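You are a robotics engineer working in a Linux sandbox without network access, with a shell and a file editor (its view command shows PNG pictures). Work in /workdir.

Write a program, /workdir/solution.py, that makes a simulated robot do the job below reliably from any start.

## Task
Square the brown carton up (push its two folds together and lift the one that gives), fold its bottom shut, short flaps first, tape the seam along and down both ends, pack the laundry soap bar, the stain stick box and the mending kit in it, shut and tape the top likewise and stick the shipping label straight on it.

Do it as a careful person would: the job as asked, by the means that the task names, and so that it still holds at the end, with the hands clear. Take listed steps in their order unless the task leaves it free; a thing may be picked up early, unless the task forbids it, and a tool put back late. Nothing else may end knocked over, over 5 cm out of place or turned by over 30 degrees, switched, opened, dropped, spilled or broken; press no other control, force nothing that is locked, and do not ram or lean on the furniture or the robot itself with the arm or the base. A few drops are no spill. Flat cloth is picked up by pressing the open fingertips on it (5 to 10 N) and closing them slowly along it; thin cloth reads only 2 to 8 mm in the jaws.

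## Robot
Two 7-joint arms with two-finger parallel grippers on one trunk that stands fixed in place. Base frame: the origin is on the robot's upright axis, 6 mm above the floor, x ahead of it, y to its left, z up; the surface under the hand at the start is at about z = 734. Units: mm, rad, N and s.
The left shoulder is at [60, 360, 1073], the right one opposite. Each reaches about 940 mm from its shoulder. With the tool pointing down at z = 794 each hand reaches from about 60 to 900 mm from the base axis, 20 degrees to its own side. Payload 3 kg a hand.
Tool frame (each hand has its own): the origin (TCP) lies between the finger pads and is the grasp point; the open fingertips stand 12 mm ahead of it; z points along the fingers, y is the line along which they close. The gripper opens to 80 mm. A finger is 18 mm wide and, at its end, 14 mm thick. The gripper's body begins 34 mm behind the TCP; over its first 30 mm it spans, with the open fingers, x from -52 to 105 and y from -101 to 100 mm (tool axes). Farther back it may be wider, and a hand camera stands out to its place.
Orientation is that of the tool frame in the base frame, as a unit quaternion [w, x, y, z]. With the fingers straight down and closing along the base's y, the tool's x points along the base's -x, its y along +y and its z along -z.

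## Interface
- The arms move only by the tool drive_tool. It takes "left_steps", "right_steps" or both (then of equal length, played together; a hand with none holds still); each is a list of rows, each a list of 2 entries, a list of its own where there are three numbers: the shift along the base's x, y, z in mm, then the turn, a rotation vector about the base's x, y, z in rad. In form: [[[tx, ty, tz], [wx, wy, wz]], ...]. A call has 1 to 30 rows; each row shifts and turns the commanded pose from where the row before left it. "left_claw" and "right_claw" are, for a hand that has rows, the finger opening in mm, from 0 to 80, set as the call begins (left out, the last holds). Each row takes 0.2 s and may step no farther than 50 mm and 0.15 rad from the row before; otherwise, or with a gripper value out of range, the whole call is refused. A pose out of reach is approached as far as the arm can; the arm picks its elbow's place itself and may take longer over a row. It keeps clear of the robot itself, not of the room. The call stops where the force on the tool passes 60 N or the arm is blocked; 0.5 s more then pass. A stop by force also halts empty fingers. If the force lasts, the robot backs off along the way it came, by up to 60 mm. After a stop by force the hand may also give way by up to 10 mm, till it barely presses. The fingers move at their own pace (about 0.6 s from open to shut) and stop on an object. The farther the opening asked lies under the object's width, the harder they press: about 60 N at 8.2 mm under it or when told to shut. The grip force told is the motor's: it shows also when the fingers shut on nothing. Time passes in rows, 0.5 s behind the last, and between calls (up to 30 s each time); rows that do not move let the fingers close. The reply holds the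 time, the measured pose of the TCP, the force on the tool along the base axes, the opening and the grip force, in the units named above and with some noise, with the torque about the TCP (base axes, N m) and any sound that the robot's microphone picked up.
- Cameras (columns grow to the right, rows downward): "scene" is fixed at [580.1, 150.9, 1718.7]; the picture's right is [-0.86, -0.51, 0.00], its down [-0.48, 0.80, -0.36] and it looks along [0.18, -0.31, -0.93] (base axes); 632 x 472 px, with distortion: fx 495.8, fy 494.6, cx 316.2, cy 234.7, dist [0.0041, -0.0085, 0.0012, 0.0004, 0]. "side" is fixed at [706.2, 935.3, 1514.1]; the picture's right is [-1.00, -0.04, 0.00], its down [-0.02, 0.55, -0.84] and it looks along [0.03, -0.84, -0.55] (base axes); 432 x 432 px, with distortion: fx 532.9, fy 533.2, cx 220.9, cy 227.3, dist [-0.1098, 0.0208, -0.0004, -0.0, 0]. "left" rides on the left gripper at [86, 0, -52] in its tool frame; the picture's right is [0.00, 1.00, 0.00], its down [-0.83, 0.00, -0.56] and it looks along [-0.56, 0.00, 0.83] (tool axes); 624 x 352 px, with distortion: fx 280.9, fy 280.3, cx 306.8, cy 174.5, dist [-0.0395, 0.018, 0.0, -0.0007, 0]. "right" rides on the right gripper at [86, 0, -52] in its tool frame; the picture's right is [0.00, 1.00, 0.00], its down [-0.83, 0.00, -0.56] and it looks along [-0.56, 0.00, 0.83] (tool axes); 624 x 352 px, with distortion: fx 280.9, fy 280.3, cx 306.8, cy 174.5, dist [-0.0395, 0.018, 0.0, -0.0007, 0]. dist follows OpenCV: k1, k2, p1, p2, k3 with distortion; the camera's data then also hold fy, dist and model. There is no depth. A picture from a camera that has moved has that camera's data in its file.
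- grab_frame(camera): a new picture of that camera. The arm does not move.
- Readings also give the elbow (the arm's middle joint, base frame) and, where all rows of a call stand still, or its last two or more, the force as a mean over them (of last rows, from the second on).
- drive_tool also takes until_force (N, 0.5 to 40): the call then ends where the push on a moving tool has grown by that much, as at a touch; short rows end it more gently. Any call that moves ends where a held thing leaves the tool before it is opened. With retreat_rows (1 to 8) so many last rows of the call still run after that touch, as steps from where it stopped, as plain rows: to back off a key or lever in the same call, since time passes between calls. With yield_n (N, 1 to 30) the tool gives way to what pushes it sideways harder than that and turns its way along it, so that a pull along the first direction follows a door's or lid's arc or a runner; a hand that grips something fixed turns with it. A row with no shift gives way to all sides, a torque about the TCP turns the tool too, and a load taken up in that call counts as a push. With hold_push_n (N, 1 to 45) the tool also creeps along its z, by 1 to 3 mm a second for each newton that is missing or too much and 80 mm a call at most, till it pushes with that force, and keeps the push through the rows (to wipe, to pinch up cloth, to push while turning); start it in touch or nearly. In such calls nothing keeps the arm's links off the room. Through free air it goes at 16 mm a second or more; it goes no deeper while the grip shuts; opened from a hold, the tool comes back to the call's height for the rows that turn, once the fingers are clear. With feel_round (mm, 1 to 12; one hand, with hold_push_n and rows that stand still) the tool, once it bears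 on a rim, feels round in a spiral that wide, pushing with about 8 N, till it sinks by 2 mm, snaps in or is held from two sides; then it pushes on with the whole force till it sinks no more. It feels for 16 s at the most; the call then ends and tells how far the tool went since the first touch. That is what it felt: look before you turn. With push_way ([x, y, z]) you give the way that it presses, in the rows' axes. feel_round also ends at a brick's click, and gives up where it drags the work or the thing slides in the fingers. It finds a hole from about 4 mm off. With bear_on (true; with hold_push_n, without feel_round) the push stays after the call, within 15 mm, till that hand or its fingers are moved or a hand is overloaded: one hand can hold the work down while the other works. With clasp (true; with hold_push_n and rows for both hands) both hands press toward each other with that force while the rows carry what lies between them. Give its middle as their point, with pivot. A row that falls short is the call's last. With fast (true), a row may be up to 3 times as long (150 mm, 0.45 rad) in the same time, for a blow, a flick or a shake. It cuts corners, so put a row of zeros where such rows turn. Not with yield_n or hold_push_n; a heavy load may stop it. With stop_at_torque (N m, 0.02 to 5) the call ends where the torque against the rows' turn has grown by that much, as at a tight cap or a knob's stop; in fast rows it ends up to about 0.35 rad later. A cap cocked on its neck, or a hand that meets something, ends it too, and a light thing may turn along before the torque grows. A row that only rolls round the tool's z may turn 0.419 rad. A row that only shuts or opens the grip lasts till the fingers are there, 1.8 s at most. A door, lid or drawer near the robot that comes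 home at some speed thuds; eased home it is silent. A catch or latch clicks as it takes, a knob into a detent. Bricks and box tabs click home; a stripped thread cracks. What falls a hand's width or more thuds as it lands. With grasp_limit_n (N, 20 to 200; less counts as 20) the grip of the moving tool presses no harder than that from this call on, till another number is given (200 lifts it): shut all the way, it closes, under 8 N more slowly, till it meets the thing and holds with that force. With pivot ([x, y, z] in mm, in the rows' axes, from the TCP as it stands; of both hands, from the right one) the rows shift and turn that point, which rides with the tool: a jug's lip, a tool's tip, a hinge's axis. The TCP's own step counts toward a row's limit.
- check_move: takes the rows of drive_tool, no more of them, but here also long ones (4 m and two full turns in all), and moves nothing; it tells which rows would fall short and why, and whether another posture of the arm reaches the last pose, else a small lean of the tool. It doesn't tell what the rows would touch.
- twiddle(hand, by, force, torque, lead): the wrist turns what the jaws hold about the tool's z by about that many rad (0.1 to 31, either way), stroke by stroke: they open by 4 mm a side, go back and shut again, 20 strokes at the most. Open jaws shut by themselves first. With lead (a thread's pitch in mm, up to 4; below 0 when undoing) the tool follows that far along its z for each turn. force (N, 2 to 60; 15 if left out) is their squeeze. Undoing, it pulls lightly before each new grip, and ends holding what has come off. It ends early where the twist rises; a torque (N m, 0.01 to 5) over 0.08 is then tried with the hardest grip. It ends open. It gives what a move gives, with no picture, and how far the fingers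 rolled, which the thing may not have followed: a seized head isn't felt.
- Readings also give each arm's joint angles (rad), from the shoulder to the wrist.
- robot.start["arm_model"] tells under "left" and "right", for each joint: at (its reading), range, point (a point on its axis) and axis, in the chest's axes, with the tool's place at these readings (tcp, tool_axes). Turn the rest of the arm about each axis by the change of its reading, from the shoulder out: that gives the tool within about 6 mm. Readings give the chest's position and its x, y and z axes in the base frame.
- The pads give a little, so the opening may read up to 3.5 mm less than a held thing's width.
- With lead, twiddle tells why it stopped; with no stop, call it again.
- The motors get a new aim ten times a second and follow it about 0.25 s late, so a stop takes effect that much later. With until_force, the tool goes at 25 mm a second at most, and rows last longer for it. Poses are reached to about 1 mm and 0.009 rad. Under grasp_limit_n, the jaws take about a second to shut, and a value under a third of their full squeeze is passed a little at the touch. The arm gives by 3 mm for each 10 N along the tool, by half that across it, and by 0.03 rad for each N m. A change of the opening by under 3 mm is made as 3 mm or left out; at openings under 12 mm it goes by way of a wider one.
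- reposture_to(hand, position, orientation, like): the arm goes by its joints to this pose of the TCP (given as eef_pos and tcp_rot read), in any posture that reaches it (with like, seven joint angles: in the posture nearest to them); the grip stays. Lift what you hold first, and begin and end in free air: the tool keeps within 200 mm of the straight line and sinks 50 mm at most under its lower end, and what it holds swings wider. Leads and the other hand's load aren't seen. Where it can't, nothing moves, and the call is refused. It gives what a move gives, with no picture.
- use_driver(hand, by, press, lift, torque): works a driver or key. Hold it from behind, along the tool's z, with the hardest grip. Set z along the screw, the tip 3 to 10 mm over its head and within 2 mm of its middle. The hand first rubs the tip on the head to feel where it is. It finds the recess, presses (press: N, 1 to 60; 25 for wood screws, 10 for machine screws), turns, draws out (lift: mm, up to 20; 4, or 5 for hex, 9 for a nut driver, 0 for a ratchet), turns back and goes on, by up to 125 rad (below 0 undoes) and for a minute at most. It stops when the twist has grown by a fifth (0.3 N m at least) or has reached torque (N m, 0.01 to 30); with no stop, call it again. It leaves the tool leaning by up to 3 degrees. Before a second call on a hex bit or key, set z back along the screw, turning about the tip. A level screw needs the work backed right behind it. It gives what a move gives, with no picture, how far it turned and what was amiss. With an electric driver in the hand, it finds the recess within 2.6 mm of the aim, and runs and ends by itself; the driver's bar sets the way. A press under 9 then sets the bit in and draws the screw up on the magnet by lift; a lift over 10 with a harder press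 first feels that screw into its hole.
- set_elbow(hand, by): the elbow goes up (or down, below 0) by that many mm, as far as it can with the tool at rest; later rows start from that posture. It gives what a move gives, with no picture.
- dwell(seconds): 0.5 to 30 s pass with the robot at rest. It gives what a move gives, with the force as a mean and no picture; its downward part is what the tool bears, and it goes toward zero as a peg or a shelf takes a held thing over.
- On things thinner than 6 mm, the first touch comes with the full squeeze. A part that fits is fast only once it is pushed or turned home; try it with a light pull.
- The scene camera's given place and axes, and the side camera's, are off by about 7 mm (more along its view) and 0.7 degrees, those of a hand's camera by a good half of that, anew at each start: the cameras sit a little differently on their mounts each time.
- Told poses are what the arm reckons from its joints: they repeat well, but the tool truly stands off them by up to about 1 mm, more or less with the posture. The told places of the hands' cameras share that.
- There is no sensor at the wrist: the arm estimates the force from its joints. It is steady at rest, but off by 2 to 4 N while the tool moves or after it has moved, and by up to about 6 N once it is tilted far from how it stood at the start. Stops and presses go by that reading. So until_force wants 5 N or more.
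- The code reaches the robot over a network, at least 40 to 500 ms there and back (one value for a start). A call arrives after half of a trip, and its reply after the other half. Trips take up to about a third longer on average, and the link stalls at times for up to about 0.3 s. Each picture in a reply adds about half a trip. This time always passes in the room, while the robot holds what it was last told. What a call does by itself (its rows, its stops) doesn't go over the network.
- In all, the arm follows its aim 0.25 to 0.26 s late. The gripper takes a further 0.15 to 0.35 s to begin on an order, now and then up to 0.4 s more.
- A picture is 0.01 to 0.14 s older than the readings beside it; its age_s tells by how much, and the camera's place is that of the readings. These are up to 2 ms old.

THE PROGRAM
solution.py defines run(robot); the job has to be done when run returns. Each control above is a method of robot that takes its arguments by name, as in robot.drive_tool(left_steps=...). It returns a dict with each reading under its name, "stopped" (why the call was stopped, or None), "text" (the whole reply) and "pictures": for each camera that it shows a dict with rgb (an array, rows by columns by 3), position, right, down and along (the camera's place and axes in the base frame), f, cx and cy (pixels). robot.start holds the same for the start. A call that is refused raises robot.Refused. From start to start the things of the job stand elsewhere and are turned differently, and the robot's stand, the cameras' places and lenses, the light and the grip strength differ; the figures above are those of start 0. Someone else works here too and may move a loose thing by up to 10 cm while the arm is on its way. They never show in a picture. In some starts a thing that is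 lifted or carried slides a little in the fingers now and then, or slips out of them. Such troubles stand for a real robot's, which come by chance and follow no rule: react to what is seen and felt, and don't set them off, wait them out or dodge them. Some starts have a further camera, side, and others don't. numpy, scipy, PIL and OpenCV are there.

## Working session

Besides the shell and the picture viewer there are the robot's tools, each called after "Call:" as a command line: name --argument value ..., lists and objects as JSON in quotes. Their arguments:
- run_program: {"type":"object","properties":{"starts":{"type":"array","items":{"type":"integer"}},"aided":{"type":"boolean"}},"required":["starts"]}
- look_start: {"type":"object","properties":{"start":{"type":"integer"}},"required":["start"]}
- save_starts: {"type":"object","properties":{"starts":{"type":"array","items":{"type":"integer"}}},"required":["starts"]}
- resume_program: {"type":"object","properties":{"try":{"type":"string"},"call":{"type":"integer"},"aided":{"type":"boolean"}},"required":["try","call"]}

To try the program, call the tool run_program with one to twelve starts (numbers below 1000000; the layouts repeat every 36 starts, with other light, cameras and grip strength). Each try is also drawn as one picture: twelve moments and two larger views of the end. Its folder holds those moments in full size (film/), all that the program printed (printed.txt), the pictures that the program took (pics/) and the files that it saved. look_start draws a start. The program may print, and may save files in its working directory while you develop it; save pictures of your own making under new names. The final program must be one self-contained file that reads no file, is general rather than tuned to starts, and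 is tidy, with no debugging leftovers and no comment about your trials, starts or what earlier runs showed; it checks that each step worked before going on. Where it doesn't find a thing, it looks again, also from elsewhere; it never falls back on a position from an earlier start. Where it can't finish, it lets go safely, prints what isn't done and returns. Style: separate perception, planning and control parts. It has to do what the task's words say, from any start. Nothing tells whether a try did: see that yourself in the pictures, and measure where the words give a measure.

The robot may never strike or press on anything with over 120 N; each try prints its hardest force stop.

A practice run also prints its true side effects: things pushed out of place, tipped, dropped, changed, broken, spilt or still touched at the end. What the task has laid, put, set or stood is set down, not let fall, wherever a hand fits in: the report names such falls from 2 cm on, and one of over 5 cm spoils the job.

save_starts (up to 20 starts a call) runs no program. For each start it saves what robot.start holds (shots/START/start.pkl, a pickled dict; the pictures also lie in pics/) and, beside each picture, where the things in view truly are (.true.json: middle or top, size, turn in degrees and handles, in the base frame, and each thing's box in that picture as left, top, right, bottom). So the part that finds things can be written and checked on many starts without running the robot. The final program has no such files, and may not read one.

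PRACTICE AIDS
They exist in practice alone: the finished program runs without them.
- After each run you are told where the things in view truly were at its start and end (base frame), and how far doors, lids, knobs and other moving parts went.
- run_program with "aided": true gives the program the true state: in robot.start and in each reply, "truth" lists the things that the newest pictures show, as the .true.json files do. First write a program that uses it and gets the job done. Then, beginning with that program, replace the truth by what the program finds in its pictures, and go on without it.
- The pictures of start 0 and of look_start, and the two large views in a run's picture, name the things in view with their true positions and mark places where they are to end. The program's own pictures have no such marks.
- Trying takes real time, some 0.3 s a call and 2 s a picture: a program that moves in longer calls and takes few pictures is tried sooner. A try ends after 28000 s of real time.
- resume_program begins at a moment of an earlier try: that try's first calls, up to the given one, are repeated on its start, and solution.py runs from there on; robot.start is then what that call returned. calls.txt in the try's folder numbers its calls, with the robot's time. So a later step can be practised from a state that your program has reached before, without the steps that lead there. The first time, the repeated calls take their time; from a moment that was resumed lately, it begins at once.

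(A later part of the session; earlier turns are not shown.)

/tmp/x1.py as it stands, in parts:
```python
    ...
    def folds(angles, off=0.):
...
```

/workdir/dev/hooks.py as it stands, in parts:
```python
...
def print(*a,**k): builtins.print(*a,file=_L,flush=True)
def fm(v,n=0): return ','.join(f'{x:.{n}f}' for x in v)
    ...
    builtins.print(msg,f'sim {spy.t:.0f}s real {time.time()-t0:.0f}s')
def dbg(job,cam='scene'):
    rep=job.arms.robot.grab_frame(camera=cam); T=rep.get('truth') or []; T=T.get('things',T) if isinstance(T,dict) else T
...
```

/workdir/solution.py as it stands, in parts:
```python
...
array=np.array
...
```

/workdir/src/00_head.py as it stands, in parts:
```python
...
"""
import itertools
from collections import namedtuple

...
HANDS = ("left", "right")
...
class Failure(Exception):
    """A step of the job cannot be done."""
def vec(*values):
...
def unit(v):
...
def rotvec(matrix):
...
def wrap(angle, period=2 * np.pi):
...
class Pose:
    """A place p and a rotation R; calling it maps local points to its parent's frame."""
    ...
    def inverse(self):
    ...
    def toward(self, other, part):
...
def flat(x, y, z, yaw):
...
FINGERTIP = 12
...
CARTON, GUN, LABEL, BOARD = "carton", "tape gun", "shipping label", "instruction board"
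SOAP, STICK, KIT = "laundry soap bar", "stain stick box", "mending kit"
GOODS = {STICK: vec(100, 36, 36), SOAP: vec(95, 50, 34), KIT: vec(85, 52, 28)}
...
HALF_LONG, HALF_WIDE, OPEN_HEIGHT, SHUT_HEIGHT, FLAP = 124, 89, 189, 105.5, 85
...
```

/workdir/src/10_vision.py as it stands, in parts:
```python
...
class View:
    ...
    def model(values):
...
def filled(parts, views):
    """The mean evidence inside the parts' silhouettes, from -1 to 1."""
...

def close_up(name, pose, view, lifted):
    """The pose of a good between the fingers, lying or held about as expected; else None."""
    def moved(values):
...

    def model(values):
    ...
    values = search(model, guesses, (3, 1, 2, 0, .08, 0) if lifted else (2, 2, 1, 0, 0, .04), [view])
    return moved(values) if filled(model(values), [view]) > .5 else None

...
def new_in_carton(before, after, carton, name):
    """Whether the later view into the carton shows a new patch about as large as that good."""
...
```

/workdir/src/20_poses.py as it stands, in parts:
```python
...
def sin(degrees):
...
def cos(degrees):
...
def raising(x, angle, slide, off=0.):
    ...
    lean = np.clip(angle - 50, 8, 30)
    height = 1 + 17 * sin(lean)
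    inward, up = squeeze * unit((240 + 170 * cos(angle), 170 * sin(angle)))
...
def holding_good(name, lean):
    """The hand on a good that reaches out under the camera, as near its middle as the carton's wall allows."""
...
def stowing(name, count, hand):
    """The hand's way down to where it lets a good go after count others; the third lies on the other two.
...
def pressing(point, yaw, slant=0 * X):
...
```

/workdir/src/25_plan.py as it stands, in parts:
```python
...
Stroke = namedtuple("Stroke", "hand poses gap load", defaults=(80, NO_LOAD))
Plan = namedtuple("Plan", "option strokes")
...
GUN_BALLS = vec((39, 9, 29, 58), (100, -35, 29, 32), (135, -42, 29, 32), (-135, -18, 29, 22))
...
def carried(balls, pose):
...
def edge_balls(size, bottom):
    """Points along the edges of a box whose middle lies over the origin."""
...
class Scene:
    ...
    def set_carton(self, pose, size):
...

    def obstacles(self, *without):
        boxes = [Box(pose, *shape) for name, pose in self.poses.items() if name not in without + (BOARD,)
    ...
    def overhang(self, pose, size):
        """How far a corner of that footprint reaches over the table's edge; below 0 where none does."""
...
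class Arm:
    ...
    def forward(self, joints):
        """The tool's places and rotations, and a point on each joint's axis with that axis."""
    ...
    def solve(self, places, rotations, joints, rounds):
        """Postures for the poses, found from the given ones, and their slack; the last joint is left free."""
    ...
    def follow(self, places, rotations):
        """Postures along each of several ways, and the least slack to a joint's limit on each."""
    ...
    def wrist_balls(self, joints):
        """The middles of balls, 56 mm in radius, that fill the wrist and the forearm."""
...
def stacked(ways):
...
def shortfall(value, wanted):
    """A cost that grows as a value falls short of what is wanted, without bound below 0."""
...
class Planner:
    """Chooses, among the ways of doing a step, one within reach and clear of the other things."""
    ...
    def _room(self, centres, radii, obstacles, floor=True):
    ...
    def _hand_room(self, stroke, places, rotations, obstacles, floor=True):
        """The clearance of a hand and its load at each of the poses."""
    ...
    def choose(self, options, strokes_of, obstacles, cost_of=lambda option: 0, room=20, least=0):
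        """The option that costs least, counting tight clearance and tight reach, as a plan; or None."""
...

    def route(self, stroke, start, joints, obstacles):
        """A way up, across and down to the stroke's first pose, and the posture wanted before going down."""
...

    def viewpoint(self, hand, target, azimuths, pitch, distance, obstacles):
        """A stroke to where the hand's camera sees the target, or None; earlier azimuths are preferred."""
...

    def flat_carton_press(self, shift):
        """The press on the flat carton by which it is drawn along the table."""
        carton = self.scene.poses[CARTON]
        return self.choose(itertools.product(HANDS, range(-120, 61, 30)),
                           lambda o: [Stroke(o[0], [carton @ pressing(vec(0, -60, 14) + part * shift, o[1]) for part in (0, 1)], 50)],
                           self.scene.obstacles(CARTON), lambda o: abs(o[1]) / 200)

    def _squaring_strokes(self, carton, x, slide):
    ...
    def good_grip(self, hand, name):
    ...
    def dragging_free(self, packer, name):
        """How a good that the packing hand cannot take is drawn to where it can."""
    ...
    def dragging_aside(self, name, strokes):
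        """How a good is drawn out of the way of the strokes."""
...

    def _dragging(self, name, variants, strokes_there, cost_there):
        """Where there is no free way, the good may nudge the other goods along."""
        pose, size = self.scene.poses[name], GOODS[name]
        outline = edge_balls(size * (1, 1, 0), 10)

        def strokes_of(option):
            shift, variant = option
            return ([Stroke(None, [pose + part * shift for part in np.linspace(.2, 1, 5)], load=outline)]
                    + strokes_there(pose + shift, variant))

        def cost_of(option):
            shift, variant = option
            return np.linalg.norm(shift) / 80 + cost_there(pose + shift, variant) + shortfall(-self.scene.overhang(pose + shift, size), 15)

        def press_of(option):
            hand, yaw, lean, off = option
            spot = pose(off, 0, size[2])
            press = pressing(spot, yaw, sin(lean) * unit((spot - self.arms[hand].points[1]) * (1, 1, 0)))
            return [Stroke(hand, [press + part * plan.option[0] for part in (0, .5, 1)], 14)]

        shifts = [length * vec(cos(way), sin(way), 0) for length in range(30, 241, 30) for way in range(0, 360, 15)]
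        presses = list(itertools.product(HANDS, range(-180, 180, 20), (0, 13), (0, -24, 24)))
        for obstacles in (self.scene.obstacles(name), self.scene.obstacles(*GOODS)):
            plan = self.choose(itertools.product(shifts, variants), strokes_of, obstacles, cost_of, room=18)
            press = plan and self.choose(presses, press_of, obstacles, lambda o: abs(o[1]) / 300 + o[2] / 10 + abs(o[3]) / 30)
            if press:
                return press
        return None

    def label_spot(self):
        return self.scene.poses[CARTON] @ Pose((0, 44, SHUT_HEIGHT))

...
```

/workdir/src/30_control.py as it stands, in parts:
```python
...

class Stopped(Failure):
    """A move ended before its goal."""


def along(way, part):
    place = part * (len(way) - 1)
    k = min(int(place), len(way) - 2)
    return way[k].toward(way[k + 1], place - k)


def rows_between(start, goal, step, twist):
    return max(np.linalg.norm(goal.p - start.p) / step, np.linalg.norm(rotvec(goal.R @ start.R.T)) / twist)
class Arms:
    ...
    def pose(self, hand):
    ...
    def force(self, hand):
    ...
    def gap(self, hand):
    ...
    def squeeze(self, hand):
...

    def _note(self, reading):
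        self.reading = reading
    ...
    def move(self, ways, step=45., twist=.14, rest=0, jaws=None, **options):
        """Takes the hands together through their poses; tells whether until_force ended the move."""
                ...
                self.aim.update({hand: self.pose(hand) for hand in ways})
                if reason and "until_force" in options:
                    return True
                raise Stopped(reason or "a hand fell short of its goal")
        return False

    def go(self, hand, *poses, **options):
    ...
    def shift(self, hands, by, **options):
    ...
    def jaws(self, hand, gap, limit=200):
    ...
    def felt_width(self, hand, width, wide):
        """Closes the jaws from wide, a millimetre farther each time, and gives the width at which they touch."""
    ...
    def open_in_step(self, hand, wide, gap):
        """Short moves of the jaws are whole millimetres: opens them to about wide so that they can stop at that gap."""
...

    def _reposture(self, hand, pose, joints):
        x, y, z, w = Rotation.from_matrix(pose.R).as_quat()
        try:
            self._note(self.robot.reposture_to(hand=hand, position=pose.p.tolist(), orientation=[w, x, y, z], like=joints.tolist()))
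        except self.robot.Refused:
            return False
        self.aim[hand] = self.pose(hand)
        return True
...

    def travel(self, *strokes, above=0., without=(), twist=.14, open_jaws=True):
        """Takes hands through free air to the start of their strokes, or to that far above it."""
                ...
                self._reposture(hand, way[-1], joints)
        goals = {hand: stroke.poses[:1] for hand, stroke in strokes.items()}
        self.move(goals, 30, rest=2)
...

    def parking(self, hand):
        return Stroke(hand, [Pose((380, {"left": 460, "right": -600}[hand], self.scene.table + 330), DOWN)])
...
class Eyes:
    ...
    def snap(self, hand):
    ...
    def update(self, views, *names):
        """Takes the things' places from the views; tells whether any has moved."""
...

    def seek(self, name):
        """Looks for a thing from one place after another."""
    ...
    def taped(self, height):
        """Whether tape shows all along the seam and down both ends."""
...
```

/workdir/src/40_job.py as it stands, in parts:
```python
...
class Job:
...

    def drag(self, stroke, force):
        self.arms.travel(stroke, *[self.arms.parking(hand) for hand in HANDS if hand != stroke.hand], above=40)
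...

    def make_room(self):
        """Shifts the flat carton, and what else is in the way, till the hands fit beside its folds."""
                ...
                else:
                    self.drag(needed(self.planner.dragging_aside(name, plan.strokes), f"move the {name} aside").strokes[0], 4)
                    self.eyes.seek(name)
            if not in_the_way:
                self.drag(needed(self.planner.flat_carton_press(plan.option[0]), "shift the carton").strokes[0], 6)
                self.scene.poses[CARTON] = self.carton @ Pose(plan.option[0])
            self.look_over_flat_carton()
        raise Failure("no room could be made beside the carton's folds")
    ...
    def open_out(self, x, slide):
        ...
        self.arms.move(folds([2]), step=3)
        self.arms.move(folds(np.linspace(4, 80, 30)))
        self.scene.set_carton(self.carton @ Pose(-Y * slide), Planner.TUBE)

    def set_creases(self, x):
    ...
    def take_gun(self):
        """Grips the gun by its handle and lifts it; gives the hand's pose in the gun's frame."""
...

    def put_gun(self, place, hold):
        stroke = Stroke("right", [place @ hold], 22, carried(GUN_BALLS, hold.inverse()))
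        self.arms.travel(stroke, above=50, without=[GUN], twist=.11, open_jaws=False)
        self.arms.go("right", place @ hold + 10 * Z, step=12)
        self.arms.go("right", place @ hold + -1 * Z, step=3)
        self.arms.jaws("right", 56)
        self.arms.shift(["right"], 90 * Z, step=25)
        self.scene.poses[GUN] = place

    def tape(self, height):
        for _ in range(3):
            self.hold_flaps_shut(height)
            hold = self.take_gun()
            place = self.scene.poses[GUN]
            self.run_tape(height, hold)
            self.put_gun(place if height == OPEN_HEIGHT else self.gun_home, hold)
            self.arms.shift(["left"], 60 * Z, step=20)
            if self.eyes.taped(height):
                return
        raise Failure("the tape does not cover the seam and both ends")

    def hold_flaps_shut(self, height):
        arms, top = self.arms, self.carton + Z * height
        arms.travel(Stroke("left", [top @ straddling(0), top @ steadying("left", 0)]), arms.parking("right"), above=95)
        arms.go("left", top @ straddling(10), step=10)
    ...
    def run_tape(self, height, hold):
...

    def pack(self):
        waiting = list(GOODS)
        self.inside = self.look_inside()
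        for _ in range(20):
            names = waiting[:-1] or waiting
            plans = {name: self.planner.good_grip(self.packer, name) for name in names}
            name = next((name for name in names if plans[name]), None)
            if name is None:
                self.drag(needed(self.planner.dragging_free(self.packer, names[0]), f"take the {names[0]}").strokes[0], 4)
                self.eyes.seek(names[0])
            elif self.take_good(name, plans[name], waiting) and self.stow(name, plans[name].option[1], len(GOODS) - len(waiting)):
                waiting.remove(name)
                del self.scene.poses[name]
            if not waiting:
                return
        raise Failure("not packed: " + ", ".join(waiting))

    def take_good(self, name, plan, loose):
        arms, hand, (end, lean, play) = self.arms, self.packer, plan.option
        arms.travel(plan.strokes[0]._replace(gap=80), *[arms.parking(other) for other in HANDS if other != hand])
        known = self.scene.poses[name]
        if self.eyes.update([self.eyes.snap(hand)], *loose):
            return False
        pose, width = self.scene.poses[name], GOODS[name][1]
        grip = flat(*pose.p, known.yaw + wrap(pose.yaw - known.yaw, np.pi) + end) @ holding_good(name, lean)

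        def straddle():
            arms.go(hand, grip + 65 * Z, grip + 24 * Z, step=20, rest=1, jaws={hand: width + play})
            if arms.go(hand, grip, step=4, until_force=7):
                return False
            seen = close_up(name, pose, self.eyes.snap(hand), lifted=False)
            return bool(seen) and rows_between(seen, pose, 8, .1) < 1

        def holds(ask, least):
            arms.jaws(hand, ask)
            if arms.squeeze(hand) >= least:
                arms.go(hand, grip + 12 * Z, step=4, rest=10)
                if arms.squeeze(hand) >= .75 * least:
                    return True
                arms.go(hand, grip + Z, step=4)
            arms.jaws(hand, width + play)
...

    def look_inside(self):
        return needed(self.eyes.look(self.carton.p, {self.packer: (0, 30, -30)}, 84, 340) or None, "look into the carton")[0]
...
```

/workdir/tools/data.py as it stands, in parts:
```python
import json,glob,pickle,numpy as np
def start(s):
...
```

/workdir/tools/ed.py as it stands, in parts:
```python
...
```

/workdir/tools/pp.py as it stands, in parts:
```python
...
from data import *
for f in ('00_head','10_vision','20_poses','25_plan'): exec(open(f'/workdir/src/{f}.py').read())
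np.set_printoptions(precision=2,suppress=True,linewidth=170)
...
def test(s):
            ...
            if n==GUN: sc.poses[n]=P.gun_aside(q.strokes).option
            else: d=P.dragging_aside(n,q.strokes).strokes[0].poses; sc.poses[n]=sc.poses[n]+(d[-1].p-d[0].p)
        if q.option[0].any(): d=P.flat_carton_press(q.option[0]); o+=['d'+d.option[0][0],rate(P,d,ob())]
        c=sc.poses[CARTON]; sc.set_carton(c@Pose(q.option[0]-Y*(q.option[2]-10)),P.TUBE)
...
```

```bash
cd /workdir && ./py - <<'E'
from ed import *
cut('25_plan','    def route(self','    def viewpoint(','''    def _body_room(self, stroke, postures, obstacles):
        """The clearance of the hand, its load and the arm in each of the postures."""
        arm = self.arms[stroke.hand]
        places, rotations, _, _ = arm.forward(postures)
        return np.min([self._hand_room(stroke, places, rotations, obstacles), places[:, 2] - self.scene.table - FINGERTIP,
                       self._room(arm.wrist_balls(postures), 56, obstacles)], 0)

    def route(self, stroke, start, joints, obstacles):
        """A way up, across and down to the stroke's first pose, and the posture wanted before going down.

        The way across is lifted to clear the things, and bent toward the shoulder to stay within reach.
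        """
        arm, goal = self.arms[stroke.hand], stroke.poses[0]
        wanted = arm.follow(*stacked([stroke.poses]))[0][0, 0]
        parts = np.r_[0, 0, np.linspace(0, 1, 13), 1, 1]
        seeds = joints + np.outer(parts, wanted - joints)
        rotations = arm.forward(seeds)[1]
        rotations[:3], rotations[-3:] = start.R, goal.R
        lifts, bends = np.array(list(itertools.product(range(0, 401, 25), (0, 60, 140))), float).T
        line = start.p + np.outer(parts, goal.p - start.p)
        inward = np.outer(np.sqrt(4 * parts * (1 - parts)), unit((arm.points[1] - line.mean(0)) * (1, 1, 0)))
        places = line + bends[:, None, None] * inward
        places[:, 2:-2, 2] = np.maximum(places[:, 2:-2, 2], min(start.p[2], goal.p[2]) + lifts[:, None])
        places[:, [1, -2]] = (places[:, [0, -1]] + places[:, [2, -3]]) / 2
        postures, slack = arm.solve(places.reshape(-1, 3), np.tile(rotations, (len(lifts), 1, 1)), np.tile(seeds, (len(lifts), 1)), 20)
        room = self._body_room(stroke, postures, obstacles).reshape(len(lifts), -1)
        postures, slack = postures.reshape(len(lifts), -1, 7), slack.reshape(len(lifts), -1)
        sweep = np.linalg.norm((goal.p - start.p)[:2]) + 100 * np.linalg.norm(rotvec(goal.R @ start.R.T))
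        needed = np.minimum(30, np.minimum(room[0, 0] + .3 * sweep * parts, room[0, -1] + .3 * sweep * (1 - parts)))
        cost = (lifts + bends) / 400 + np.maximum(needed - room, 0).max(1) / 15 + np.maximum(-room, 0).max(1)
        best = np.argmin(cost + 3 * (slack < 0).sum(1) + .3 * (slack < .1).sum(1))
        return [Pose(p, R) for p, R in zip(places[best, 2:-2], rotations[2:-2])], postures[best, -3]

    def can_swing(self, stroke, joints, wanted, obstacles):
        """Whether the arm can go by its joints from one posture to the other without touching anything."""
        room = self._body_room(stroke, np.linspace(joints, wanted, 15), obstacles)
        return room.min() > min(25, room[0] - 3, room[-1] - 3)

''')
cut('30_control','    def _reposture(','    def obstacles(','''    def _reposture(self, hand, pose, joints):
        x, y, z, w = Rotation.from_matrix(pose.R).as_quat()
        with contextlib.suppress(self.robot.Refused):
            self._note(self.robot.reposture_to(hand=hand, position=pose.p.tolist(), orientation=[w, x, y, z], like=joints.tolist()))
            self.aim[hand] = self.pose(hand)

''')
cut('30_control','    def travel(self','        goals = {hand: stroke.poses[:1]','''    def _cross(self, strokes, without, twist, jaws):
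        """Follows the planned routes, and then takes the planned postures where there is room to."""
        obstacles = self.obstacles(strokes, without)
        routes = {hand: self.planner.route(stroke, self.aim[hand], self.joints(hand), obstacles) for hand, stroke in strokes.items()}
        count = max(sum(rows_between(a, b, 42, .93 * twist) for a, b in zip(way, way[1:])) for way, _ in routes.values())
        parts = np.linspace(0, 1, int(count) + 2)
        self.move({hand: [along(way, part) for part in parts] for hand, (way, _) in routes.items()}, 49, 1.06 * twist, jaws=jaws)
        for hand, (way, wanted) in routes.items():
            joints = self.joints(hand)
            if np.abs(joints - wanted).max() > .5 and self.planner.can_swing(strokes[hand], joints, wanted, self.obstacles([hand], without)):
                self._reposture(hand, way[-1], wanted)

    def travel(self, *strokes, above=0., without=(), twist=.14, open_jaws=True):
        """Takes hands through free air to the start of their strokes, or to that far above it."""
        strokes = {stroke.hand: stroke._replace(poses=[stroke.poses[0] + Z * above, *stroke.poses]) for stroke in strokes}
        try:
            self._cross(strokes, without, twist, {hand: stroke.gap for hand, stroke in strokes.items() if open_jaws})
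        except FellShort:
            for hand, stroke in strokes.items():
                self._cross({hand: stroke._replace(poses=self.parking(hand).poses)}, without, twist, {})
            for hand, stroke in strokes.items():
                self._cross({hand: stroke}, without, twist, {})
''')
sub('30_control','''class Stopped(Failure):
    """A move ended before its goal."""
''','''class Stopped(Failure):
    """A move was stopped by force."""


class FellShort(Failure):
    """A hand did not get to its goal."""


class Slipped(Failure):
    """A held thing left the fingers."""
''','''                if reason and "until_force" in options:
                    return True
                raise Stopped(reason or "a hand fell short of its goal")
''','''                if not reason:
                    raise FellShort("a hand fell short of its goal")
                if "left the tool" in reason:
                    raise Slipped(reason)
                if "until_force" not in options:
                    raise Stopped(reason)
                return True
''')
sub('00_head','import itertools\n','import contextlib\nimport itertools\n')
sub('20_poses','height = 1 + 17 * sin(lean)','height = np.interp(angle, (6, 15), (1, 2.5)) + 17 * sin(lean)')
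sub('40_job','''        self.arms.move(folds(np.linspace(4, 80, 30)))
        self.scene.set_carton(self.carton @ Pose(-Y * slide), Planner.TUBE)
''','''        angles = np.linspace(4, 80, 30)
        for _ in range(3):
            with contextlib.suppress(Stopped):
                self.arms.move(folds(angles))
                return self.scene.set_carton(self.carton @ Pose(-Y * slide), Planner.TUBE)
            angles = angles[[pose.p[2] > self.arms.pose("right").p[2] - 6 for pose in folds(angles)["right"]]]
        raise Failure("the carton does not open")
''')
E
grep -h "left the tool" runs/*/log.txt | head -2 | cut -c1-250; cat /tmp/pp.out | cut -c1-150
```

```text
[139] 254s jaws<_x  |l 448,86,756 F-2,-2,2 g34.6/45.1 q0.3,0.5,0.4,2.4,1.5,-0.0,-2.1 stopped in row 3 (left hand): the held thing left the tool; the commanded pose is now the measured one
FAILED step 0 call 139: Stopped stopped in row 3 (left hand): the held thing left the tool; the commanded pose is now the measured one
 0 sq [-40. -20.] (0, 130) dr up T 694,-123,-10 t g 0 f P R t l sDRAG mDRAG T t L 30 s r 15s
 1 sq [ 20. -60.] (-12, 100) TAPE dl up T 565,-144,20 t g 0 f P L t s[.22 21] l mDRAG T t L 30 s l 18s
 2 sq [-80. -10.] (0, 100) dl up T 563,-300,10 t g 0 f P R t s l mDRAG T t L 15 s r 14s
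 3 sq [-40. -10.] (-12, 130) dr up T [.09 17] 696,-124,-10 t g 32 f P R t s l[.11 10] mDRAG T [.15 140] t L 0 s r 15s
```

```bash
cd /workdir && ls shots | wc -l; ./py - <<'E'
import json,glob,collections
c=collections.Counter()
for f in glob.glob('shots/*/pics/*scene.true.json')+glob.glob('shots/*/*scene.true.json'):
    T=json.load(open(f)); T=T.get('things',T) if isinstance(T,dict) else T
    for t in T:
        if t['name'].split()[0] in ('laundry','stain','mending','tape'): c[(t['name'],tuple(t.get('size',())),round(t.get('tilt',0)/10))]+=1
print(c)
E
```

```text
36
Counter({('laundry soap bar', (95.0, 50.0, 34.0), 0): 36, ('stain stick box', (100.0, 36.0, 36.0), 0): 36, ('mending kit', (85.0, 52.0, 28.0), 0): 36})
```

```bash
cd /workdir && ./py - <<'E'
from ed import *
cut('40_job','    def pack(self):','    def look_inside(','''    def pack(self):
        waiting = list(GOODS)
        self.inside = self.look_inside()
        for _ in range(25):
            names = waiting[:-1] or waiting
            plans = {name: self.planner.good_grip(self.packer, name) for name in names}
            name = next((name for name in names if plans[name]), None)
            if name is None:
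                self.drag(needed(self.planner.dragging_free(self.packer, names[0]), f"take the {names[0]}").strokes[0], 4)
                self.eyes.seek(names[0])
            elif self.pack_good(name, plans[name], waiting):
                waiting.remove(name)
                del self.scene.poses[name]
            if not waiting:
                return
        raise Failure("not packed: " + ", ".join(waiting))

    def pack_good(self, name, plan, loose):
        """One attempt to bring a good into the carton; tells whether it is then seen there."""
        arms, hand, (end, lean, play) = self.arms, self.packer, plan.option
        arms.travel(plan.strokes[0]._replace(gap=80), *[arms.parking(other) for other in HANDS if other != hand])
        known = self.scene.poses[name]
        if self.eyes.update([self.eyes.snap(hand)], *loose):
            return False
        seen = self.scene.poses[name]
        pose, hold = flat(*seen.p, known.yaw + wrap(seen.yaw - known.yaw, np.pi) + end), holding_good(name, lean)
        load = carried(edge_balls(GOODS[name], 0), hold.inverse())
        way = [self.carton @ station for station in stowing(name, len(GOODS) - len(loose), hand)]
        try:
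            if not self.take_good(name, pose, pose @ hold, GOODS[name][1] + play):
                return False
            arms.travel(Stroke(hand, way, GOODS[name][1], load), without=[name], twist=.11, open_jaws=False)
            if self.eyes.between_fingers(hand, name, arms.pose(hand) @ hold.inverse(), lifted=True):
                self.stow(name, way)
        except (Slipped, Stopped):
            pass
        finally:
            if arms.holds(hand):
                arms.set_down(Stroke(hand, [pose @ hold], GOODS[name][1] + play, load), name)
        before, self.inside = self.inside, self.look_inside()
        if new_in_carton(before, self.inside, self.carton, name) > .4:
            return True
        self.eyes.seek(name)
        return False

    def take_good(self, name, pose, grip, wide):
        """Grips a good, the boxes as lightly as the jaws allow, and lifts it; tells whether it is held."""
        arms, hand, width = self.arms, self.packer, GOODS[name][1]

        def straddle():
            arms.go(hand, grip + 65 * Z, grip + 24 * Z, step=20, rest=1, jaws={hand: wide})
            return not arms.go(hand, grip, step=4, until_force=7) and self.eyes.between_fingers(hand, name, pose, lifted=False)

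        def holds(ask, least):
            arms.jaws(hand, ask)
            if arms.squeeze(hand) >= least:
                with contextlib.suppress(Slipped):
                    arms.go(hand, grip + 12 * Z, step=4, rest=10)
                    if arms.squeeze(hand) >= .75 * least:
                        return True
                    arms.go(hand, grip + Z, step=4)
            arms.jaws(hand, wide)
            return False

        def holds_lightly():
            felt = arms.felt_width(hand, width, wide)
            for least in (1.7, 1.7, 1.5, 1.3):
                arms.go(hand, grip + 65 * Z, step=20)
                arms.open_in_step(hand, wide, felt - .7)
                if not straddle():
                    return False
                if holds(felt - .4, least):
                    return True
            return False

        held = straddle() and (holds(width - 2.5, 8) if name == SOAP else holds_lightly())
        arms.go(hand, grip + 45 * Z, step=10)
        return held

    def stow(self, name, way):
        arms, hand = self.arms, self.packer
        try:
            with contextlib.suppress(Slipped):
                arms.go(hand, *way[:-1], step=10, rest=1)
                arms.go(hand, way[-1], step=3, until_force=7)
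            arms.jaws(hand, GOODS[name][1] + 7)
        finally:
            arms.go(hand, *[pose for pose in way[-2:1:-1] if pose.p[2] > arms.aim[hand].p[2]], way[2] + 60 * Z, step=12)

''')
sub('30_control','''    def _note(self, reading):''','''    def holds(self, hand):
        return self.squeeze(hand) > .7 and 10 < self.gap(hand) < 70

    def _note(self, reading):''','''    def parking(self, hand):''','''    def set_down(self, stroke, name):
        """Puts the held thing down at the stroke's pose and opens the jaws to the stroke's gap."""
        self.travel(stroke, above=50, without=[name], twist=.11, open_jaws=False)
        self.go(stroke.hand, stroke.poses[0] + 14 * Z, step=12, rest=1)
        self.go(stroke.hand, stroke.poses[0] + -1 * Z, step=3, until_force=14)
        self.jaws(stroke.hand, stroke.gap)
        self.shift([stroke.hand], 90 * Z, step=25)

    def parking(self, hand):''','''    def seek(self, name):''','''    def between_fingers(self, hand, name, pose, lifted):
        """Whether a good lies, or hangs, between the fingers as expected."""
        seen, fill = close_up(name, pose, self.snap(hand), lifted)
        if lifted:
            return fill < .5 or rows_between(seen, pose, 22, .5) < 1
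        return fill > .3 and rows_between(seen, pose, 8, .1) < 1

    def seek(self, name):''')
sub('10_vision','''    """The pose of a good between the fingers, lying or held about as expected; else None."""''','''    """The likeliest pose of a good between the fingers, near the expected one, and how well it is filled."""''',
'''    return moved(values) if filled(model(values), [view]) > .5 else None''','''    return moved(values), filled(model(values), [view])''')
cut('40_job','    def put_gun(self','    def hold_flaps_shut(','''    def put_gun(self, place, hold):
        """Lays the gun down, or looks for it if it has slipped out of the fingers."""
        with contextlib.suppress(Slipped):
            if self.arms.holds("right"):
                self.arms.set_down(Stroke("right", [place @ hold], 56, carried(GUN_BALLS, hold.inverse())), GUN)
                self.scene.poses[GUN] = place
                return
        self.eyes.seek(GUN)

    def tape(self, height):
        for _ in range(3):
            self.hold_flaps_shut(height)
            hold = self.take_gun()
            try:
                with contextlib.suppress(Failure):
                    self.run_tape(height, hold)
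            finally:
                self.arms.shift(["left"], 60 * Z, step=20)
                self.put_gun(self.scene.poses[GUN] if height == OPEN_HEIGHT else self.gun_home, hold)
            if self.eyes.taped(height):
                return
        raise Failure("the tape does not cover the seam and both ends")

''')
sub('dev/hooks.py','''def dbg(job''','''_init=Failure.__init__
def _finit(self,*a): _init(self,*a); print('  !!',type(self).__name__,str(a[0])[:90] if a else '')
Failure.__init__=_finit
_cu=close_up
def close_up(name,pose,view,lifted):
    s,f=_cu(name,pose,view,lifted); d=pose.inverse()@s; print('     close_up',name[:5],'L' if lifted else '',fm(d.p),fm(np.degrees(rotvec(d.R))),f'{f:.2f}'); return s,f
def dbg(job''')
E
sed -i 's/close_up//' dev/trace.txt; cat /tmp/pp.out | cut -c1-150 | tail -n +5
```

```text
 4 sq [-20. -40.] (0, 100) dr up T 590,-253,10 t g 0 f P R t s l mDRAG T t L 15 s l 15s
 5 sq [-20. -10.] (0, 100) dr up T 692,-208,-10 t g 0 f P R t s l mDRAG T t L 0 s r 16s
 6 sq [-60. -50.] (0, 100) dr up T 685,-55,-10 t g 0 f P R t l[.16 28] sDRAG mDRAGNONE T t L 15 s r 17s
 7 sq [-20.  20.] (0, 160) [.52 8] dr up [.73 4] T 587,-247,10 t g 0 f P R t s l m T t L 0 s r 12s
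```

```bash
cd /workdir && grep -n "PIC" runs/049_start5/log.txt | tail -8 | cut -c1-200; sleep 200; cat /tmp/pp.out | cut -c1-150 | tail -n +9 | grep "NONE\|!!"
```

```text
5:[372] snap<look PIC right carto:716,-101,796/-9/t90 soap:686,-204,766/83/t5 stick:731,-224,768/81/t10 kit:696,-224,799/-98 label:794,155,819/-87 bb=90 fb=90 lb=90 rb=90 bt=90 ft=90 lt=90 rt=91 bw=92
9:[376] snap<look PIC right carto:716,-101,796/-9/t90 soap:686,-204,766/83/t5 stick:731,-224,768/81/t10 kit:696,-224,799/-98 label:794,155,819/-87 leafl:1060,-173,876/-87 bb=90 fb=90 rb=90 bt=90 ft=90
15:[382] snap<look PIC left carto:716,-101,796/-9/t90 soap:686,-204,766/83/t5 stick:731,-224,768/81/t10 kit:696,-224,799/-98 label:794,155,819/-87 feede:820,156,781/-87 fb=90 lb=90 rb=90 bt=90 ft=90 l
32:[397] snap<stick_label PIC left carto:716,-101,796/-9/t90 soap:686,-204,766/83/t5 stick:731,-224,768/81/t10 label:729,-147,912/-99/t47 feede:820,156,781/-87 leafl:1060,-173,876/-87 bb=90 lb=90 rb=9
23 sq [-40. -50.] (0, 100) dr up T 714,-111,-10 t g 0 f P R t sDRAG[.97 1] lDRAG mDRAGNONE T t L 15 s r 17s
```

```bash
cd /workdir && sleep 60; cat /tmp/pp.out | cut -c1-150 | tail -n +9 | sed -E 's/sq .*up//' | grep "\[\|NONE\|!!"; WHY=1 ./py tools/pp.py 6 23 2>&1 | tail -42 | grep -A3 "_dragging" | cut -c1-150
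```

```text
 9  T 650,-237,0 t g 0 f P R t sDRAG[1.01 1] l mDRAG T t L 15 s r 27s
11  [.74 5] T 697,-135,-10 t g 0 f P R t s l mDRAG T t L 15 s l 14s
12  T 601,-232,10 t g 0 f P R t s[.62 8] l mDRAG T t L [.17 44] 0 s l 14s
15  T 700,-187,-10 t g 0 f P R t s l[.80 8] mDRAG T t L 15 s r 12s
20  T 586,-255,10 t g 0 f P R t s[.78 5] l mDRAG T t L 15 s l 15s
21  T 575,-280,10 t g 0 f P R t s[.88 7] l mDRAG T t L 0 s r 16s
22  T 606,-207,10 t g 0 f P R t s[.82 4] l mDRAG T t L 0 s l 17s
23  T 714,-111,-10 t g 0 f P R t sDRAG[.97 1] lDRAG mDRAGNONE T t L 15 s r 17s
24  T [.20 14] 593,-295,0 t g 0 f P R t s l mDRAG T t L 0 s l 13s
25  T 711,-119,-10 t g 0 f P L t s[.41 9] l m T t L 0 s l 18s
30  T 698,-131,-10 t g 0 f P R t s[.13 27] lDRAG[.46 4] mDRAG T t L 0 s r 18s
32  T 698,-106,-10 t g 0 f P R t l[.21 33] sDRAG mDRAG T t L 0 s r 17s
34  [.57 7] T 706,-182,-10 t g 0 f P R t s[.62 8] l mDRAG T t L 0 s r 15s
   WHY _dragging 1104 of 1152
      None room 57@0 
      right room 29@0 slack -0.26 pose2 j7 q=[ 0.62  1.24  0.01  0.84 -0.18  1.2   2.34] wrist 33@2
   WHY _dragging 1104 of 1152
      None room 57@0 
      right room 29@0 slack -0.26 pose2 j7 q=[ 0.62  1.24  0.01  0.84 -0.18  1.2   2.34] wrist 33@2
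   WHY good_grip 4 of 4
--
   WHY _dragging 312 of 384
      None room -13@0 
      right room 10@2 slack 0.54 pose2 j2 q=[ 0.55  1.18  0.24  0.92 -0.14  1.4  -2.85] wrist 17@2
   WHY good_grip 12 of 12
--
   WHY _dragging 1068 of 1152
      None room 27@4 
      right room -1@1 slack 0.65 pose0 j4 q=[ 0.58  0.99  0.2   1.01 -0.35  1.47 -0.46] wrist 24@2
   WHY _dragging 1068 of 1152
      None room 27@4 
      right room -1@1 slack 0.65 pose0 j4 q=[ 0.58  0.99  0.2   1.01 -0.35  1.47 -0.46] wrist 24@2
```

```bash
cd /workdir && ./py - <<'E'
from ed import *
cut('25_plan','    def _dragging(self','    def label_spot(','''    def _dragging(self, name, variants, strokes_there, cost_there):
        """The good is drawn straight if that will do, else turned on its way; at last it may nudge the other goods along."""
        pose, size = self.scene.poses[name], GOODS[name]
        outline = edge_balls(size * (1, 1, 0), 10)

        def strokes_of(option):
            goal, variant = option
            return [Stroke(None, [pose.toward(goal, part) for part in np.linspace(.2, 1, 5)], load=outline)] + strokes_there(goal, variant)

        def cost_of(option):
            goal, variant = option
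            return np.linalg.norm(goal.p - pose.p) / 80 + cost_there(goal, variant) + shortfall(-self.scene.overhang(goal, size), 15)

        def press_of(option):
            hand, yaw, lean, off = option
            spot = pose(off, 0, size[2])
            press = pose.inverse() @ pressing(spot, yaw, sin(lean) * unit((spot - self.arms[hand].points[1]) * (1, 1, 0)))
            return [Stroke(hand, [pose.toward(plan.option[0], part) @ press for part in (0, .5, 1)], 14)]

        places = [pose.p + length * vec(cos(way), sin(way), 0) for length in range(30, 271, 30) for way in range(0, 360, 15)]
        presses = list(itertools.product(HANDS, range(-180, 180, 20), (0, 13), (0, -24, 24)))
        for without, turns in itertools.product(([name], GOODS), ([0], [-.7, .7])):
            goals = [flat(*place, pose.yaw + angle) for place in places for angle in turns]
            obstacles = self.scene.obstacles(*without)
            plan = self.choose(itertools.product(goals, variants), strokes_of, obstacles, cost_of, room=18)
            press = plan and self.choose(presses, press_of, obstacles, lambda o: abs(o[1]) / 300 + o[2] / 10 + abs(o[3]) / 30)
            if press:
                return Plan(plan.option[0], press.strokes)
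        return None

''')
sub('25_plan','''        return self.choose(itertools.product(HANDS, range(-120, 61, 30)),
                           lambda o: [Stroke(o[0], [carton @ pressing(vec(0, -60, 14) + part * shift, o[1]) for part in (0, 1)], 50)],
                           self.scene.obstacles(CARTON), lambda o: abs(o[1]) / 200)
''','''        plan = self.choose(itertools.product(HANDS, range(-120, 61, 30)),
                           lambda o: [Stroke(o[0], [carton @ pressing(vec(0, -60, 14) + part * shift, o[1]) for part in (0, 1)], 50)],
                           self.scene.obstacles(CARTON), lambda o: abs(o[1]) / 200)
        return plan and Plan(carton @ Pose(shift), plan.strokes)
''','def flat_carton_press','def dragging_carton')
cut('40_job','    def drag(self','    def make_room(','''    def drag(self, name, plan):
        """Presses on a thing and draws it to the place that the plan has chosen."""
        goal, (stroke,) = needed(plan, f"shift the {name}")
        arms, hand, start = self.arms, stroke.hand, stroke.poses[0]
        arms.travel(stroke, *[arms.parking(other) for other in HANDS if other != hand], above=40)
        arms.go(hand, start + 3 * Z, step=8, rest=2)
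        if arms.press(hand, 6 if name == CARTON else 4, 14):
            arms.go(hand, stroke.poses[-1] + (arms.aim[hand].p - start.p), step=10, twist=.06)
            self.scene.poses[name] = goal
        arms.shift([hand], 60 * Z, step=20)

''')
sub('40_job','''self.drag(needed(self.planner.dragging_aside(name, plan.strokes), f"move the {name} aside").strokes[0], 4)''','self.drag(name, self.planner.dragging_aside(name, plan.strokes))',
'''                self.drag(needed(self.planner.flat_carton_press(plan.option[0]), "shift the carton").strokes[0], 6)
                self.scene.poses[CARTON] = self.carton @ Pose(plan.option[0])
''','''                self.drag(CARTON, self.planner.dragging_carton(plan.option[0]))
''','''self.drag(needed(self.planner.dragging_free(self.packer, names[0]), f"take the {names[0]}").strokes[0], 4)''','self.drag(names[0], self.planner.dragging_free(self.packer, names[0]))')
sub('tools/pp.py','flat_carton_press','dragging_carton',"d.option[0][0]","d.strokes[0].hand[0]","d=P.dragging_aside(n,q.strokes).strokes[0].poses; sc.poses[n]=sc.poses[n]+(d[-1].p-d[0].p)","sc.poses[n]=P.dragging_aside(n,q.strokes).option")
E
./py tools/pp.py 6 23; ./build
```

```text
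 6 sq [-60. -50.] (0, 100) dr up T 685,-55,-10 t g 0 f P R t l[.16 28] sDRAG mDRAG T t L 15 s r 17s
23 sq [-40. -50.] (0, 100) dr up T 714,-111,-10 t g 0 f P R t sDRAG[.97 1] lDRAG mDRAG T t L 15 s r 20s
```

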